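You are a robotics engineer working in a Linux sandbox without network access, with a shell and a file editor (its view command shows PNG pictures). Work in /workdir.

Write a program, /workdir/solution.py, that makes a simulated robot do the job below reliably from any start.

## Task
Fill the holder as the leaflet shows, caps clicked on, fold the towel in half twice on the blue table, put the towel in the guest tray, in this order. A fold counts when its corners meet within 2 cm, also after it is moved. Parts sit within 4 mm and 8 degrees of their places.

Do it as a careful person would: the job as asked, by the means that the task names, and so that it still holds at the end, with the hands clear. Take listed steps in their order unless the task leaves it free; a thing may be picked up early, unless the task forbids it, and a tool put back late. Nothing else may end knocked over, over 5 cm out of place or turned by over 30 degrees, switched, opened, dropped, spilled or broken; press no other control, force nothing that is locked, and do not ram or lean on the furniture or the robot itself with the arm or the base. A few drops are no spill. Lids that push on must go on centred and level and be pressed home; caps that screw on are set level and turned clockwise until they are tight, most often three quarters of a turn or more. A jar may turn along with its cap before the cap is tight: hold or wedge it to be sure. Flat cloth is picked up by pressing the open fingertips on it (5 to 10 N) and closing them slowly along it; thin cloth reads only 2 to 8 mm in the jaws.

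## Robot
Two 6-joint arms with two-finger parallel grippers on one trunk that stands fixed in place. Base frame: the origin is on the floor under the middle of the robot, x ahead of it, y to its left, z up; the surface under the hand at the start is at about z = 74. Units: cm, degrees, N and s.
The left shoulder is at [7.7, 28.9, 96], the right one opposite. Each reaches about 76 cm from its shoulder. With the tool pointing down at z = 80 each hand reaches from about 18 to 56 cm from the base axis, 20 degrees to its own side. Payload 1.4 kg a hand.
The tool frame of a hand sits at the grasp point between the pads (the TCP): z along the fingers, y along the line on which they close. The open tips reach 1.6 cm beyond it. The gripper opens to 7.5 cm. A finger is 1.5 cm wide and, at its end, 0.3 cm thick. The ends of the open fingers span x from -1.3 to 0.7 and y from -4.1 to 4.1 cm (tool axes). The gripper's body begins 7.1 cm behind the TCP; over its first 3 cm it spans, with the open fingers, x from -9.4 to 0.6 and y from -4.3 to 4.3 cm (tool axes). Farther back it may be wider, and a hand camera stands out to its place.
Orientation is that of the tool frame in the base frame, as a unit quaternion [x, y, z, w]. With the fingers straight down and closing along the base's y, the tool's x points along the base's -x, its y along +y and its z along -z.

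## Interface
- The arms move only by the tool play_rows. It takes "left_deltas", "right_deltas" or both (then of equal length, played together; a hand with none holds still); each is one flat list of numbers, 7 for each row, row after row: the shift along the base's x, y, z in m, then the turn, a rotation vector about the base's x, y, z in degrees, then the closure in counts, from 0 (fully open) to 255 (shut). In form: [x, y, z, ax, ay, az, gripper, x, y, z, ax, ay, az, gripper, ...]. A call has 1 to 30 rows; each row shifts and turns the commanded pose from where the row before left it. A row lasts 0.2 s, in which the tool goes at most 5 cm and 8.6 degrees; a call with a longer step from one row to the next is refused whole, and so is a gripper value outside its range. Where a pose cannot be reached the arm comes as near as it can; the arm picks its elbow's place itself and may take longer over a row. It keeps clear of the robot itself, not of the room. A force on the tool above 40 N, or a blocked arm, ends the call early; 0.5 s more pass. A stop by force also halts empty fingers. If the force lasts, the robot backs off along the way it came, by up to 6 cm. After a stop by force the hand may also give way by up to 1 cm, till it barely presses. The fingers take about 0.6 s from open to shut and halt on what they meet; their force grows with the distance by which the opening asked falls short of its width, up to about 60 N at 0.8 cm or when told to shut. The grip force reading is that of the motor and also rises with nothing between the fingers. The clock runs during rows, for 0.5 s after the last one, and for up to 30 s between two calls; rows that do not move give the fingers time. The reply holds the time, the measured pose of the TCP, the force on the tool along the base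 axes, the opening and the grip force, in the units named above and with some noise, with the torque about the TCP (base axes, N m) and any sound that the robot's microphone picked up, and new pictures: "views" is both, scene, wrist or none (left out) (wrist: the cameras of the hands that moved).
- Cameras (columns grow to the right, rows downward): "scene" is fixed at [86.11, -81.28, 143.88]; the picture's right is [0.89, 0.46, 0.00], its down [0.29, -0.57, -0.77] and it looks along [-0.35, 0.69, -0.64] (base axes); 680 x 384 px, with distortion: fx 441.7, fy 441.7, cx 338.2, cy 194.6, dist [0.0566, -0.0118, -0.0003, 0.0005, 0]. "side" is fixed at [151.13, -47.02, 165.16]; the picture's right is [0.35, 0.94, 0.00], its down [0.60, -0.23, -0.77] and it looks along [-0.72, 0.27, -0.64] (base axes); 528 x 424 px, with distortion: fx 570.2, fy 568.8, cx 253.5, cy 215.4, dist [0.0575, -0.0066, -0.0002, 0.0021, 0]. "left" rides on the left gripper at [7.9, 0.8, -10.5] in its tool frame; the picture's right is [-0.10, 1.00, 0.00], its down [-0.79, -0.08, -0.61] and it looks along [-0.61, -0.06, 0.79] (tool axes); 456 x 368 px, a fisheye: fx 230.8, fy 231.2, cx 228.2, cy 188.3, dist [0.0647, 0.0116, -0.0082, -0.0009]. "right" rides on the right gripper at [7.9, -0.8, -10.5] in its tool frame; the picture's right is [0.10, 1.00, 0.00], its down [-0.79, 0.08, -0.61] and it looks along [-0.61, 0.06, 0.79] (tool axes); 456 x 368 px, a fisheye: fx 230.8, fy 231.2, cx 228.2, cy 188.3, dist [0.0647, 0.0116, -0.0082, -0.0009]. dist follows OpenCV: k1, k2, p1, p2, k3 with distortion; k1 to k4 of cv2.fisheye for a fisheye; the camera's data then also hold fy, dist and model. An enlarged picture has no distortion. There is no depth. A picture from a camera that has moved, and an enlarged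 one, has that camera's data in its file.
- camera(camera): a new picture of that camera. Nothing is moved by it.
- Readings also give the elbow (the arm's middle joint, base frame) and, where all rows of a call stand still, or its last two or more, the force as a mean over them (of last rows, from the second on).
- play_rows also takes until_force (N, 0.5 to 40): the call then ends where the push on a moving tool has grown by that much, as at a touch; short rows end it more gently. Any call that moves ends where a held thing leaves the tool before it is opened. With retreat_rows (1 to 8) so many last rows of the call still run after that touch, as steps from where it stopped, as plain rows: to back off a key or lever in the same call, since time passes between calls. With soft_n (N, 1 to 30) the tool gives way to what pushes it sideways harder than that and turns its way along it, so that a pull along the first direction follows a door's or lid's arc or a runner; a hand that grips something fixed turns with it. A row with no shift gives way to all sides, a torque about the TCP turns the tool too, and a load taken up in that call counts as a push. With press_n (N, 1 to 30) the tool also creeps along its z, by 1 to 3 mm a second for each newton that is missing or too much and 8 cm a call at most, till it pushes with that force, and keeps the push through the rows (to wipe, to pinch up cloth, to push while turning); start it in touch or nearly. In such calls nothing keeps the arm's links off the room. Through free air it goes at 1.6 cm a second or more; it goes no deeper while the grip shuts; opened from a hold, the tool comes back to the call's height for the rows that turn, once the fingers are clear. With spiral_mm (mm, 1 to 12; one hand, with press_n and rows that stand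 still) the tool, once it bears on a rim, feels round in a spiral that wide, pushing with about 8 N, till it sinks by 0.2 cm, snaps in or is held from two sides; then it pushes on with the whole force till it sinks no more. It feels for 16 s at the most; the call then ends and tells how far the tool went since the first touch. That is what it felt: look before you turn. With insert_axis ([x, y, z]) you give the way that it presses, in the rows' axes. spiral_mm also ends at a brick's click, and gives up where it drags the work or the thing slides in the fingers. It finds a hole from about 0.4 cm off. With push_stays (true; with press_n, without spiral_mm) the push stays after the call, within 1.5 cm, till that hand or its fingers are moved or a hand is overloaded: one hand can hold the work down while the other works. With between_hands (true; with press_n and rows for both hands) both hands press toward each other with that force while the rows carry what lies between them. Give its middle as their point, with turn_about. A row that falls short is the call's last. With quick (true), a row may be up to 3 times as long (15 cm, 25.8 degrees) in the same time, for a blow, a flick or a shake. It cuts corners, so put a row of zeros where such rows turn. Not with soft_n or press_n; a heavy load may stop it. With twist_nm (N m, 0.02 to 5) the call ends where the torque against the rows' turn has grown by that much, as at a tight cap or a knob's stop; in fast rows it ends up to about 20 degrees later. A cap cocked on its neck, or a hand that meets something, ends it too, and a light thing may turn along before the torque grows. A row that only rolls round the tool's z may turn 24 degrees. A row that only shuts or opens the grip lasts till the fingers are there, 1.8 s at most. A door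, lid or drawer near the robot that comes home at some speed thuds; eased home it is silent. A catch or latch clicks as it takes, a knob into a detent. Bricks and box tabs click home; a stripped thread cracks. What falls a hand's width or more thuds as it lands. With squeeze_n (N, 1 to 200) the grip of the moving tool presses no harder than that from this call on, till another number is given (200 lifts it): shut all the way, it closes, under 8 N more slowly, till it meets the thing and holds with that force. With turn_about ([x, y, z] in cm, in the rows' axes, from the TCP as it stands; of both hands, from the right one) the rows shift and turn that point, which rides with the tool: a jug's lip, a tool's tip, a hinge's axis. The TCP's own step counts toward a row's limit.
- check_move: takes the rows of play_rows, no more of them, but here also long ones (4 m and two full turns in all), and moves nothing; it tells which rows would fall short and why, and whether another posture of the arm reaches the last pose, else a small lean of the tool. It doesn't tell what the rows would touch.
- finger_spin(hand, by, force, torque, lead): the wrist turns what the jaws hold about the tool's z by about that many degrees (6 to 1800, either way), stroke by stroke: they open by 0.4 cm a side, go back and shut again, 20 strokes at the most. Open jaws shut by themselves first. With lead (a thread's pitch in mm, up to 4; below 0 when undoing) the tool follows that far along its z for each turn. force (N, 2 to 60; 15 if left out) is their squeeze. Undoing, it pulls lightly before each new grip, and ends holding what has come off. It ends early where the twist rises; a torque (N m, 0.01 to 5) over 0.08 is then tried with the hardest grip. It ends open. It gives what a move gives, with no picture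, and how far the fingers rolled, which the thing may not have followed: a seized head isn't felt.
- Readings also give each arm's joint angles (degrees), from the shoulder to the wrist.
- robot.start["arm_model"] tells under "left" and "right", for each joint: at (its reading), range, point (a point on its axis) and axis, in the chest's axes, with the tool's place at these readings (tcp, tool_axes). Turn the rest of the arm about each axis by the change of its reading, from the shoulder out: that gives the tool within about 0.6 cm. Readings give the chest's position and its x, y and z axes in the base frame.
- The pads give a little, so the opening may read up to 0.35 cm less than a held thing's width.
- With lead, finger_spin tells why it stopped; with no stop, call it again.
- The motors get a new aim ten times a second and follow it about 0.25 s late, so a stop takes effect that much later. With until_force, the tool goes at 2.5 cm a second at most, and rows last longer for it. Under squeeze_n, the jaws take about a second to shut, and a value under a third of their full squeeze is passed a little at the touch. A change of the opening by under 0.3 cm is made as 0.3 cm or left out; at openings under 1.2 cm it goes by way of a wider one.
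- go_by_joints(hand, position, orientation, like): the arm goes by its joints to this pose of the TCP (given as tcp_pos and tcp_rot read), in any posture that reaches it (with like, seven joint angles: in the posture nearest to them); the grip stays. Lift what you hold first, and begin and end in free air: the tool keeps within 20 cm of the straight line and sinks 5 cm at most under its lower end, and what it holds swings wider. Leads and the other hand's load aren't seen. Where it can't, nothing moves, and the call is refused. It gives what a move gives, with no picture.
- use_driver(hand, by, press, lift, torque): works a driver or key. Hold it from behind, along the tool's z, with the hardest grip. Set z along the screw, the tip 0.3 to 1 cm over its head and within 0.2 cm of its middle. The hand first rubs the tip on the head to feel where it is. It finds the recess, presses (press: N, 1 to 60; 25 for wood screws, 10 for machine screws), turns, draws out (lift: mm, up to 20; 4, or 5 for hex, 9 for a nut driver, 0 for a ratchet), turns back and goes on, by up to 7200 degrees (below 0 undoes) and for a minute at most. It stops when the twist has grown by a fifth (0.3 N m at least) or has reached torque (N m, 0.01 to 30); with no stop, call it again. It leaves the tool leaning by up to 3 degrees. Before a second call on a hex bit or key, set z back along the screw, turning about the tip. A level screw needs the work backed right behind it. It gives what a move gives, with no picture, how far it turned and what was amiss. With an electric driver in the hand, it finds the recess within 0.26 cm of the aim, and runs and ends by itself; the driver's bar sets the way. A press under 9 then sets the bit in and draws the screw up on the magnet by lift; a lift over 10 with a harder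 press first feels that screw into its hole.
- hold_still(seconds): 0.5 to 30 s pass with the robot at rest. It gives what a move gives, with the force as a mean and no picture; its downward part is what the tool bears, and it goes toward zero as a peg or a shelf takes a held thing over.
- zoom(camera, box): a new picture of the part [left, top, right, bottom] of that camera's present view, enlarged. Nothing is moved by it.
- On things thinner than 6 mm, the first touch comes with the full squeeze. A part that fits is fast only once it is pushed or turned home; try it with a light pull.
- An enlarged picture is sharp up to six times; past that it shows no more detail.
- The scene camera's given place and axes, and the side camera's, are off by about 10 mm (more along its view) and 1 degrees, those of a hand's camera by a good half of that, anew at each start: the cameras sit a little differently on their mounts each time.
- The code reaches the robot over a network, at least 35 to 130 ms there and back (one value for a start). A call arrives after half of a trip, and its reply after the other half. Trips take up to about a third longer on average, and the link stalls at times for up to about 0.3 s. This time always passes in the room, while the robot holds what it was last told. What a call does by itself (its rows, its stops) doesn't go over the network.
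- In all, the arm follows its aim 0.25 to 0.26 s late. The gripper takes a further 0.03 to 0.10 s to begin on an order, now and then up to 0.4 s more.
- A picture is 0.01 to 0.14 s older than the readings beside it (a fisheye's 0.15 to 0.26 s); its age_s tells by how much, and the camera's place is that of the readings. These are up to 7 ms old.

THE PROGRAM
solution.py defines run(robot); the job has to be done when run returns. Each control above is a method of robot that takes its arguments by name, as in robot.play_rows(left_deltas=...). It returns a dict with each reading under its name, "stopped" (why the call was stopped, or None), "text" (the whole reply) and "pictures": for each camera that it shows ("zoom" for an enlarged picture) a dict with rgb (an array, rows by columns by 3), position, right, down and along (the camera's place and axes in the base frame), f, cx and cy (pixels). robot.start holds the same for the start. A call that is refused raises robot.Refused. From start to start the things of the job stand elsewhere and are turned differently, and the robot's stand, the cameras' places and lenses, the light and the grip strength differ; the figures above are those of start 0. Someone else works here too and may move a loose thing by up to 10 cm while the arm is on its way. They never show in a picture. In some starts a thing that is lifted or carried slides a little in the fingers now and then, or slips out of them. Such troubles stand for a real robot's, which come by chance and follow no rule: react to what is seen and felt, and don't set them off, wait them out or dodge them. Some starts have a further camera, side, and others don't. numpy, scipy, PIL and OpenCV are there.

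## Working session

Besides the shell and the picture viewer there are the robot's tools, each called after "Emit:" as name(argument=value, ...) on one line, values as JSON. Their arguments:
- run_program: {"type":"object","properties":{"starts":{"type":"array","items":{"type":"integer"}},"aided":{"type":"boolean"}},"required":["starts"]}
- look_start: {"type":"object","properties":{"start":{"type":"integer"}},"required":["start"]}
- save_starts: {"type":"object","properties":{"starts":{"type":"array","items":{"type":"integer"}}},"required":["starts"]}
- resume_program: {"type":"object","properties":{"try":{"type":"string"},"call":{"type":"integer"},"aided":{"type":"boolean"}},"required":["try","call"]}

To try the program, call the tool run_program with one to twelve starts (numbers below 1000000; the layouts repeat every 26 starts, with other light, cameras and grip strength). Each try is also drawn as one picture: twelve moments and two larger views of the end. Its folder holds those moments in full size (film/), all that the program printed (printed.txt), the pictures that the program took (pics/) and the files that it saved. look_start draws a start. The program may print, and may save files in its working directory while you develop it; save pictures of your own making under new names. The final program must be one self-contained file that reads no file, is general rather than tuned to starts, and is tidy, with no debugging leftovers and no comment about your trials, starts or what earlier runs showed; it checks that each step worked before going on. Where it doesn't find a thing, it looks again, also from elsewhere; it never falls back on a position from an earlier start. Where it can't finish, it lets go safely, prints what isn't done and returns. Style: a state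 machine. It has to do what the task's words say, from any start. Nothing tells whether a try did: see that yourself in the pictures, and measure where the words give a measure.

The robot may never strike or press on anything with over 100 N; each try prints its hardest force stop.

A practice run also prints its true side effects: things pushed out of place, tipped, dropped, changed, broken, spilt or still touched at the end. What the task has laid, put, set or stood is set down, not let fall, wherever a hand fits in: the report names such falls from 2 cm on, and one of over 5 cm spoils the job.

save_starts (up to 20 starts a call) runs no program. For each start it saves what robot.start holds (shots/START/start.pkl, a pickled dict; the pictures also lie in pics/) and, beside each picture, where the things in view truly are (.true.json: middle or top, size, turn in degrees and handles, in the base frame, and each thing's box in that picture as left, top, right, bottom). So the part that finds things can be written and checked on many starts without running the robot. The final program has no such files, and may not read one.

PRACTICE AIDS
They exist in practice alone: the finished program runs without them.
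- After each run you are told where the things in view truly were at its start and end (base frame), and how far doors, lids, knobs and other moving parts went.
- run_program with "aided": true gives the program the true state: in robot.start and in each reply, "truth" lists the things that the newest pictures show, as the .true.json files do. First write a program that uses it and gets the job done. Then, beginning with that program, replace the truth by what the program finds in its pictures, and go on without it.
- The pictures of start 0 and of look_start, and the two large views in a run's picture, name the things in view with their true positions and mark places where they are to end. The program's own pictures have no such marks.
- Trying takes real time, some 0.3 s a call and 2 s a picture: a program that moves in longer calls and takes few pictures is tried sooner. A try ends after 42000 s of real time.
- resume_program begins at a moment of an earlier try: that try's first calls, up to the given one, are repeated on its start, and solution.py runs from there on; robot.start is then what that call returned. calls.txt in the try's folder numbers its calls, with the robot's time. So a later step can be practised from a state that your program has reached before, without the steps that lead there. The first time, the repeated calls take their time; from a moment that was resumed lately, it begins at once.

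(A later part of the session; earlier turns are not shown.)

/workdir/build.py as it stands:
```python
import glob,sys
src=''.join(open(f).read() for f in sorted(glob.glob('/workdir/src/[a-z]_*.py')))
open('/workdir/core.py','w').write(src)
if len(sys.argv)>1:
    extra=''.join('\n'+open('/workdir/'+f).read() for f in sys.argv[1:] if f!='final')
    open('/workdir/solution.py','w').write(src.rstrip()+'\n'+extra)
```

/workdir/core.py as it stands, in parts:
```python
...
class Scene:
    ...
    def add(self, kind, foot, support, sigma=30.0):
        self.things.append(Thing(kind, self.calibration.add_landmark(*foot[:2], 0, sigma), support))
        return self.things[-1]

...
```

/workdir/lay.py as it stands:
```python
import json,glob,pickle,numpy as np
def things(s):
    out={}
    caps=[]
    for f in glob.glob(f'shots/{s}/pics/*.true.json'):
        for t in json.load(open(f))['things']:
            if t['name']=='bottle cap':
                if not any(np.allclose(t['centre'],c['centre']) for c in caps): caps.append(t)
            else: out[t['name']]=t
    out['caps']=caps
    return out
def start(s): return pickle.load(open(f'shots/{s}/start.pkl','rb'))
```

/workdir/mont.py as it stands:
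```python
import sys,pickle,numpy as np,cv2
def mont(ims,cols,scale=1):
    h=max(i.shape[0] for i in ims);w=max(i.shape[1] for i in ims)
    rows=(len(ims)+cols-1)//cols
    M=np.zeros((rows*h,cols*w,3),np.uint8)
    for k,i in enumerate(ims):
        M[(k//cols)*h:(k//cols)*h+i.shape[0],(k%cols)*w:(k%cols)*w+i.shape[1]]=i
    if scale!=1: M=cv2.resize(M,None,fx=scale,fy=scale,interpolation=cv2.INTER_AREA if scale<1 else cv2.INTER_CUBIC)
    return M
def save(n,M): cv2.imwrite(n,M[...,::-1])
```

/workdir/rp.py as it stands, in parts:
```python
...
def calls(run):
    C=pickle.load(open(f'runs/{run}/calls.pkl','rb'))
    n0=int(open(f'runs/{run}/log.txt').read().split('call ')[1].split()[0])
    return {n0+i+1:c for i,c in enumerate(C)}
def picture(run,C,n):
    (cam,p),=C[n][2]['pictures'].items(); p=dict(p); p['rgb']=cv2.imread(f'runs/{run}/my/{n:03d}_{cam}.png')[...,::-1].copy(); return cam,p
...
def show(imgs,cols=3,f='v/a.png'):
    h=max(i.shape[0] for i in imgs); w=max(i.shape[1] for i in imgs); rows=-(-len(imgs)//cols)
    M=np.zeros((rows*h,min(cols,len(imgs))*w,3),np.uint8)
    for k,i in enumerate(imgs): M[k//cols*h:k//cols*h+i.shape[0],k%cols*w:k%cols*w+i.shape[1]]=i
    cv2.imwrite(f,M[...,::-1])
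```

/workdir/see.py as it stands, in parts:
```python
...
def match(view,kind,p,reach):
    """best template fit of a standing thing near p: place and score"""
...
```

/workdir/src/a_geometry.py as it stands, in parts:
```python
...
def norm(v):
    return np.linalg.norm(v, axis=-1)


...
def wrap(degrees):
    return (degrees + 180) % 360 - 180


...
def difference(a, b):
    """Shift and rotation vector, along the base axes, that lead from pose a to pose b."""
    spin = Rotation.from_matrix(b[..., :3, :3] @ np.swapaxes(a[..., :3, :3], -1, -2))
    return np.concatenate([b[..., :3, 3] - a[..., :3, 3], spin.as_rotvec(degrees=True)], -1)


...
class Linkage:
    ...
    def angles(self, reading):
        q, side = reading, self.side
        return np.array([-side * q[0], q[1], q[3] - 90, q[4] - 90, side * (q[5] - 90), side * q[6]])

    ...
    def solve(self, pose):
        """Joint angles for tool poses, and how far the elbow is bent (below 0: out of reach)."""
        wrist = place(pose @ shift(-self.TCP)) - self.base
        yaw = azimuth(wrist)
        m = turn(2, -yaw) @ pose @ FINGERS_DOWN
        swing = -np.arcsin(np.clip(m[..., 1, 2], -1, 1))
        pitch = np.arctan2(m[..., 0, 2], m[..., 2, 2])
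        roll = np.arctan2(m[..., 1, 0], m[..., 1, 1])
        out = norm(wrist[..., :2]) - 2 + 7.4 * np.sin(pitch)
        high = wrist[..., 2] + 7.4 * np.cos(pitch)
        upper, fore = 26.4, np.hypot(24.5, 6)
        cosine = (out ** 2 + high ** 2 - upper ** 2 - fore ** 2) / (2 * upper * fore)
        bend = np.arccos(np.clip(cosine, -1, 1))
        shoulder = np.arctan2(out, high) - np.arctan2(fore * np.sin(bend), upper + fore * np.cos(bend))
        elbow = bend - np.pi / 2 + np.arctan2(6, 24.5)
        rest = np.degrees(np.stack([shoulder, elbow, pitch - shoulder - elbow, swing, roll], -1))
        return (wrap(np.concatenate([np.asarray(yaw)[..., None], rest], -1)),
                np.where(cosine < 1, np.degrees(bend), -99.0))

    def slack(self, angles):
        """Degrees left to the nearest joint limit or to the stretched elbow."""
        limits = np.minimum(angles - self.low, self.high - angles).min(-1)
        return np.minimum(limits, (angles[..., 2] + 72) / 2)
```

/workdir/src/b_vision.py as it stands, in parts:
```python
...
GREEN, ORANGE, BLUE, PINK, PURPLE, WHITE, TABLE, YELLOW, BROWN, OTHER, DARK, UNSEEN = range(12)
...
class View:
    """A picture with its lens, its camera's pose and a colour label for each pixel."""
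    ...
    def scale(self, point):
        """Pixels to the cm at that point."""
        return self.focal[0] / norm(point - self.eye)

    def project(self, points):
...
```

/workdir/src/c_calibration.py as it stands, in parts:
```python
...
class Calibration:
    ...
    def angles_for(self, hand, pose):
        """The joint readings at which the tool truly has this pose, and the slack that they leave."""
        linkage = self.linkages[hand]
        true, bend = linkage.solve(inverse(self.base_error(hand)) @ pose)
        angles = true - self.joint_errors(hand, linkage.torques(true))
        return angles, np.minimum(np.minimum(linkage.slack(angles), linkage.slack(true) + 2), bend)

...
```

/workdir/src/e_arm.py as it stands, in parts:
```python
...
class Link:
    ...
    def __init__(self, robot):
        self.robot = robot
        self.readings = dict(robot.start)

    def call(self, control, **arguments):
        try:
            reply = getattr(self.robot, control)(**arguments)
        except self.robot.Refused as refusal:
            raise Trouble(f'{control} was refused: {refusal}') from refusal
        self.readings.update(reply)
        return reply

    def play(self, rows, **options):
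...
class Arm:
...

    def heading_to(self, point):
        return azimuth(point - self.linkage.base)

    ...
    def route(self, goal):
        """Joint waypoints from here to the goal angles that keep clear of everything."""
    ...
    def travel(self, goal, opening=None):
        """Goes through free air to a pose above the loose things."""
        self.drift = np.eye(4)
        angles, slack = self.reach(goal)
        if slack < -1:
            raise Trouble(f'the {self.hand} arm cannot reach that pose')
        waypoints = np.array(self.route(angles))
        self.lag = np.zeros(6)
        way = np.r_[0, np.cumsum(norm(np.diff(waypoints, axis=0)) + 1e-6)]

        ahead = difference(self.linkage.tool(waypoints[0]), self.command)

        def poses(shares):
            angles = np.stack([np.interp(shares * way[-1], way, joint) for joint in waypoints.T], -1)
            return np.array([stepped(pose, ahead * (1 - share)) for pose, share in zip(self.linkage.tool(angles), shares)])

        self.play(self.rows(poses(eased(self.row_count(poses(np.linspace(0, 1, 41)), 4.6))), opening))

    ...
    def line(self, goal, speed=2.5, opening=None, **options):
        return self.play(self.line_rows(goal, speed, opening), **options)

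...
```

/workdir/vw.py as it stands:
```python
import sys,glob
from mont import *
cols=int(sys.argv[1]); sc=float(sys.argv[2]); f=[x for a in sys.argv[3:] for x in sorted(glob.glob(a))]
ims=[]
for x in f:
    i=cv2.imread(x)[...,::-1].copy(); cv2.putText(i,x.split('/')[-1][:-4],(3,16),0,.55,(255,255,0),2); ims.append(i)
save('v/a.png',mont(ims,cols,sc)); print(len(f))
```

```bash
cd /workdir && cat > s3.py <<'E'
from rp import *
import re
run='016_start4'; C=calls(run)
seen=set()
for r_ in glob.glob('runs/016_start*'):
  for n,(c,k,r) in calls(r_[5:]).items():
    if r.get('stopped'):
        s=re.sub(r'[\d.]+','#',r['stopped'])
        if s not in seen: seen.add(s); print(r_,n,r['stopped'])
    for l in r['text'].split('\n'):
        if not re.match(r'(left|right)_|time_s|chest|(left|right) joints allow',l):
            s=re.sub(r'[-\d.]+','#',l)[:60]
            if s not in seen and 'stopped' not in l: seen.add(s); print('  L',r_,n,l[:250])
E
python s3.py; sed -n '/^104 /,/^110 /p' runs/016_start4/log.txt | cut -c1-200
```

```text
  L runs/016_start3 3 taken
runs/016_start8 42 stopped in row 6 (left hand): the force on the tool changed by as much as was asked; the commanded pose now lies on the row's line, as far along as the tool got
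runs/016_start4 140 stopped in row 6 (left hand): the force on the tool passed its limit at 46 N (the readings are from after the stop); the commanded pose is now the measured one
  L runs/016_start4 140 stops so far: 1, the hardest at 46 N
  L runs/016_start4 163 left hand out of reach, approached as far as the arm can: row 9 (row 9: the arm would meet the robot's body; short by 0.3 cm and 0.0 degrees)
runs/016_start10 64 stopped in row 5 (right hand): the force on the tool changed by as much as was asked; the commanded pose now lies on the row's line, as far along as the tool got
runs/016_start0 125 stopped in row 6 (left hand): the held thing left the tool; the commanded pose is now the measured one
104 t137 seat_bottle>fit_in>line 6 {'until_force': 5} l [56.95 31.37 80.65] F[ 0.2  0.7 -0.1] gap 2.96/27.9 stopped in row 6 (left hand): the force on the tool changed by as much as w
105 t139 seat_bottle>fit_in>line 6 {'until_force': 5} l [57.17 31.24 80.48] F[-0.1 -0.5  1.4] gap 2.96/28.2 stopped in row 5 (left hand): the force on the tool changed by as much as w
106 t141 seat_bottle>fit_in>line 5 {'until_force': 5} l [57.99 31.53 80.05] F[-0.4  0.7  1.8] gap 2.96/27.8 
107 t142 seat_bottle>let_go>grip 1  l [57.58 31.58 79.83] F[-0.6 -0.3  0.6] gap 4.18/0.2 
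108 t143 seat_bottle>rise>line 4  l [58.01 31.74 84.32] F[-0.2  0.  -0.4] gap 4.18/0.1 
109 camera left put>seat_bottle>look
== choose call 109 real 203
   way body wash left tilt 10.0 cost 4.4 final True at [25.41 62.07 74.  ] to [49.93 38.6  74.8 ]
== pick call 109 real 203
110 t148 pick>pick_up>travel 19  l [26.5  64.75 85.97] F[0.4 1.1 0.4] gap 5.56/0.0 
```

```bash
cd /workdir && cp -r src src_016 && python - <<'E'
import re
def sub(f,a,b,n=1):
    s=open(f).read(); assert s.count(a)>=1,(f,a); open(f,'w').write(s.replace(a,b) if n==0 else s.replace(a,b,n))
f='src/a_geometry.py'
sub(f,'''"""Joint angles for tool poses, and how far the elbow is bent (below 0: out of reach)."""''','''"""Joint angles for tool poses, and how many cm farther the arm could stretch."""''')
sub(f,'''        return (wrap(np.concatenate([np.asarray(yaw)[..., None], rest], -1)),
                np.where(cosine < 1, np.degrees(bend), -99.0))''','''        return wrap(np.concatenate([np.asarray(yaw)[..., None], rest], -1)), upper + fore - np.hypot(out, high)''')
sub(f,'''        """Degrees left to the nearest joint limit or to the stretched elbow."""
        limits = np.minimum(angles - self.low, self.high - angles).min(-1)
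        return np.minimum(limits, (angles[..., 2] + 72) / 2)''','''        """Degrees left to the nearest joint limit."""
        return np.minimum(angles - self.low, self.high - angles).min(-1)''')
f='src/c_calibration.py'
sub(f,"true, bend = linkage.solve","true, stretch = linkage.solve")
sub(f,"linkage.slack(true) + 2), bend)","linkage.slack(true) + 2), 3 * stretch)")
f='src/e_arm.py'
sub(f,'''        self.readings = dict(robot.start)
''','''        self.readings = dict(robot.start)
        self.snaps = 0
''')
sub(f,'''        self.readings.update(reply)
''','''        self.readings.update(reply)
        self.snaps += 'snap' in str(reply.get('heard'))
''')
sub(f,'''    def heading_to(self''','''    def catch_up(self):
        """In free air the tool rests near its command; where it does not, the command was misjudged."""
        step = difference(self.command, self.read_pose)
        astray = norm(step[:3]) > 0.9 or norm(step[3:]) > 3
        if astray:
            self.command = self.read_pose
        return astray

    def heading_to(self''')
sub(f,'''        waypoints = np.array(self.route(angles))
        self.lag = np.zeros(6)
        way = np.r_[0, np.cumsum(norm(np.diff(waypoints, axis=0)) + 1e-6)]

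        ahead''','''        self.lag = np.zeros(6)
        self.catch_up()
        self.pass_through(np.array(self.route(angles)), opening)
        if self.catch_up():
            self.line(goal)

    def pass_through(self, waypoints, opening):
        way = np.r_[0, np.cumsum(norm(np.diff(waypoints, axis=0)) + 1e-6)]
        ahead''')
E
grep -n "def spot" -B3 -A8 src/b_vision.py | head -5; python vw.py 2 2.0 runs/016_start0/my/12[2-9]_* runs/016_start0/my/13[0-2]_*
```

```text
241-    return stepped(pose, amounts @ freedom), good.sum() / max(len(good), 24), (normals * good[:, None]).T @ normals
242-
243-
244:def spot(view, shape, pose, reach, covers=()):
245-    """Fits an outline by sliding it across the line of sight."""
4
```

View /workdir/v/a.png

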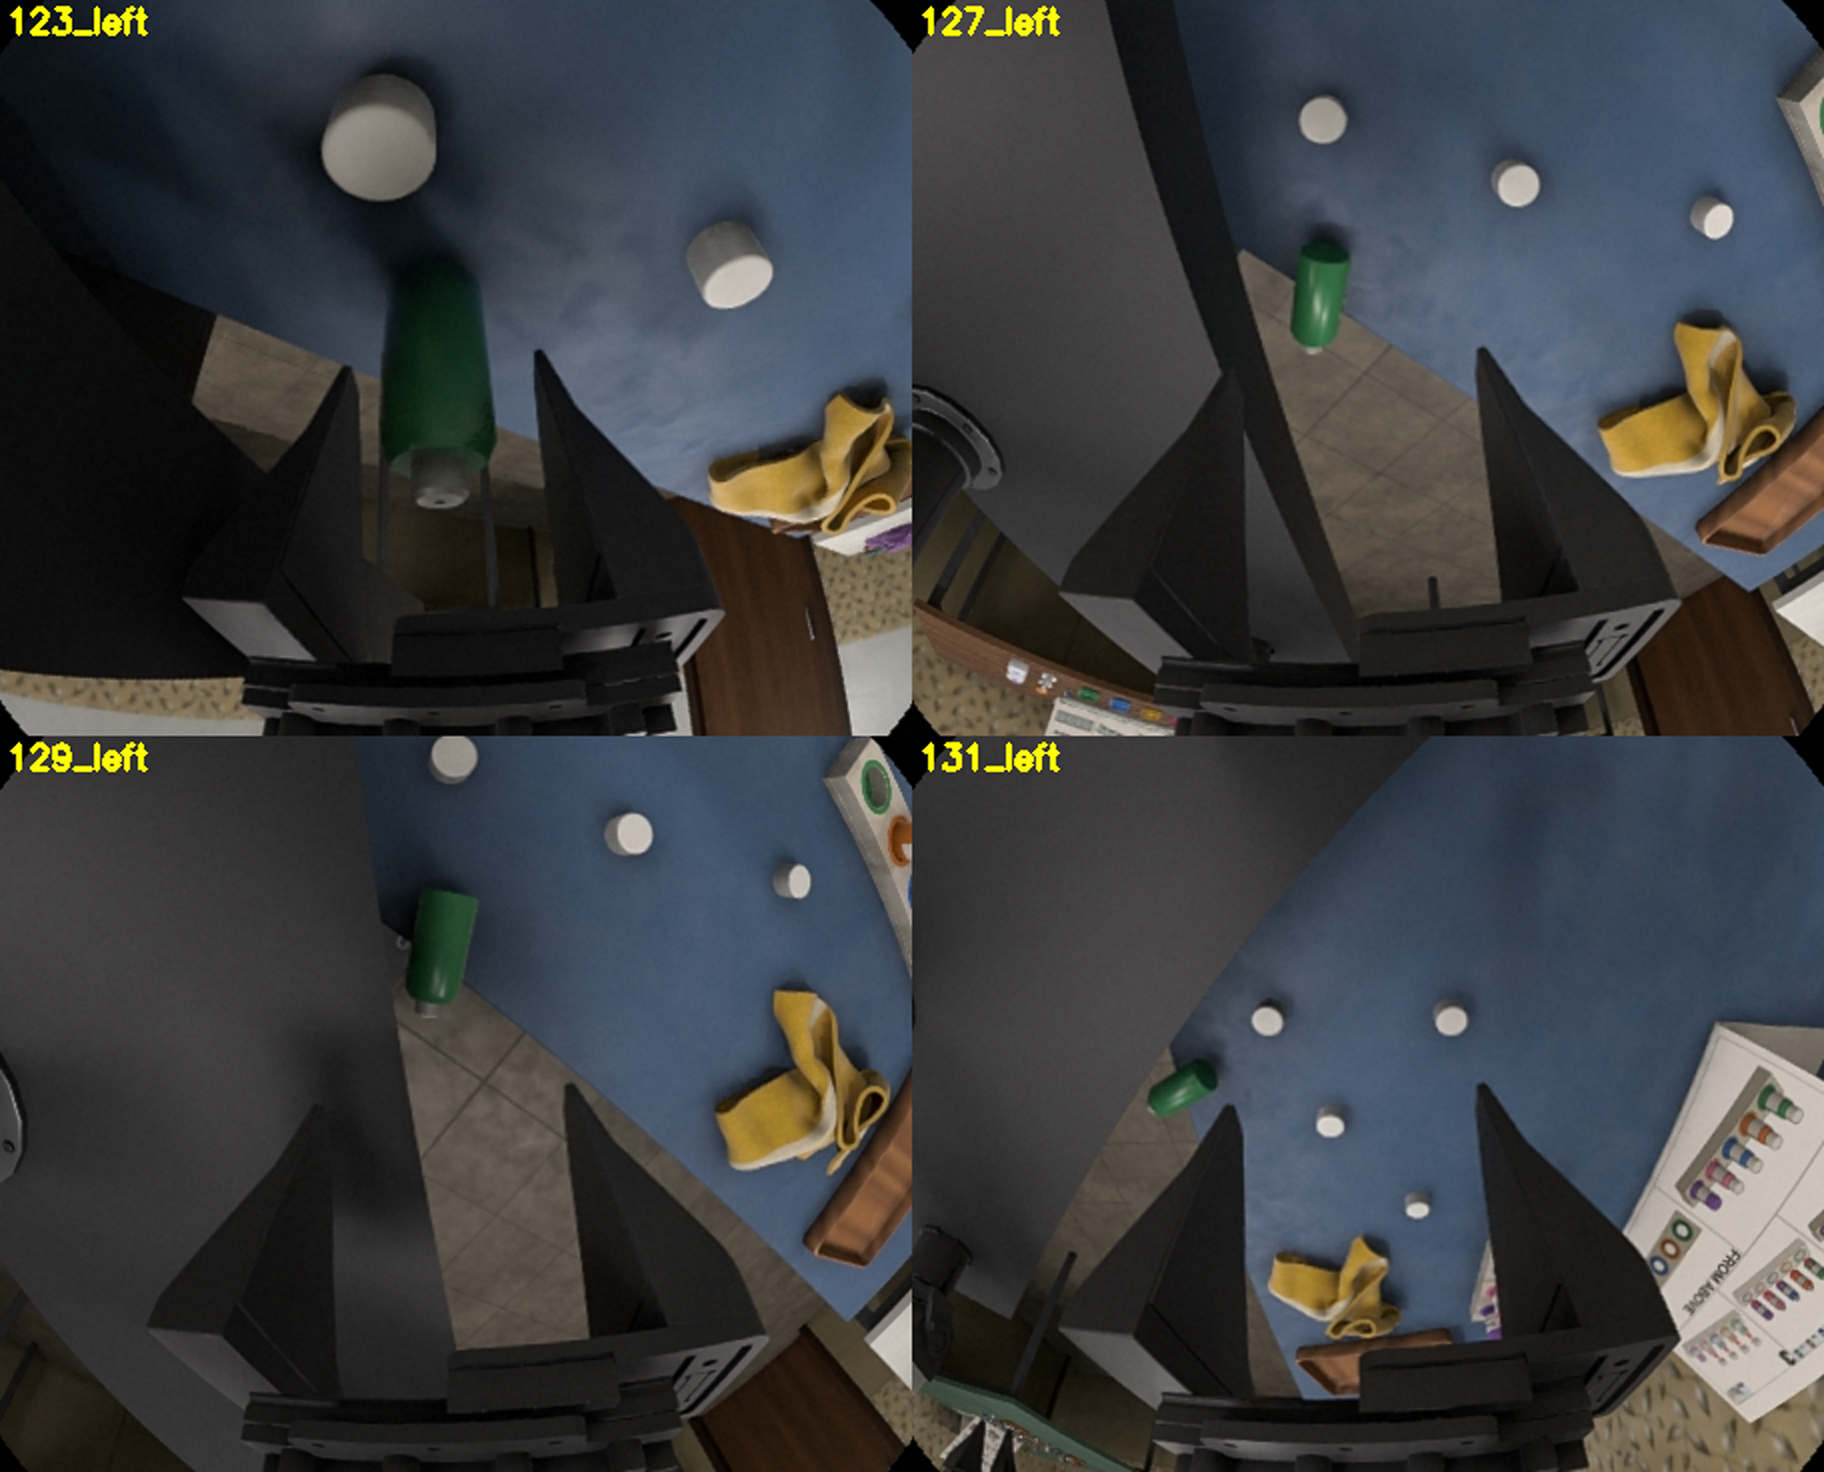

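```bash
cd /workdir && cat > s4.py <<'E'
from rp import *
ims=[]
for run,ns in (('016_start4',(29,31,33)),('016_start3',(30,32,34)),('016_start2',(31,33))):
    C=calls(run)
    for n in ns:
        if C[n][0]!='camera': continue
        cam,p=picture(run,C,n); v=View(p); m=(v.labels==PURPLE).astype(np.uint8)
        k,l,st,c=cv2.connectedComponentsWithStats(m); i=1+st[1:,4].argmax(); x,y=c[i].astype(int)
        im=cv2.getRectSubPix(p['rgb'],(110,110),(float(x),float(y))); ims.append(cv2.resize(np.clip(im*1.5,0,255).astype(np.uint8),None,fx=2,fy=2,interpolation=cv2.INTER_CUBIC))
run='016_start4'; C=calls(run)
for n,(c,k,r) in C.items():
    if c=='camera' and r.get('truth'):
        for t in r['truth']:
            if 'cap' in t['name'] and t.get('tilt',0)>60 and len(ims)<18:
                cam,p=picture(run,C,n); v=View(p); q=v.project(t['centre'])
                if v.scale(np.array(t['centre']))>9 and 30<q[0]<420 and 30<q[1]<300:
                    im=cv2.getRectSubPix(p['rgb'],(110,110),tuple(map(float,q))); ims.append(cv2.resize(im,None,fx=2,fy=2,interpolation=cv2.INTER_CUBIC)); print(n,t['tilt'])
show(ims,6)
E
python build.py; python s4.py
```

```text
194 90
197 90
199 90
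201 90
209 90
211 90
```

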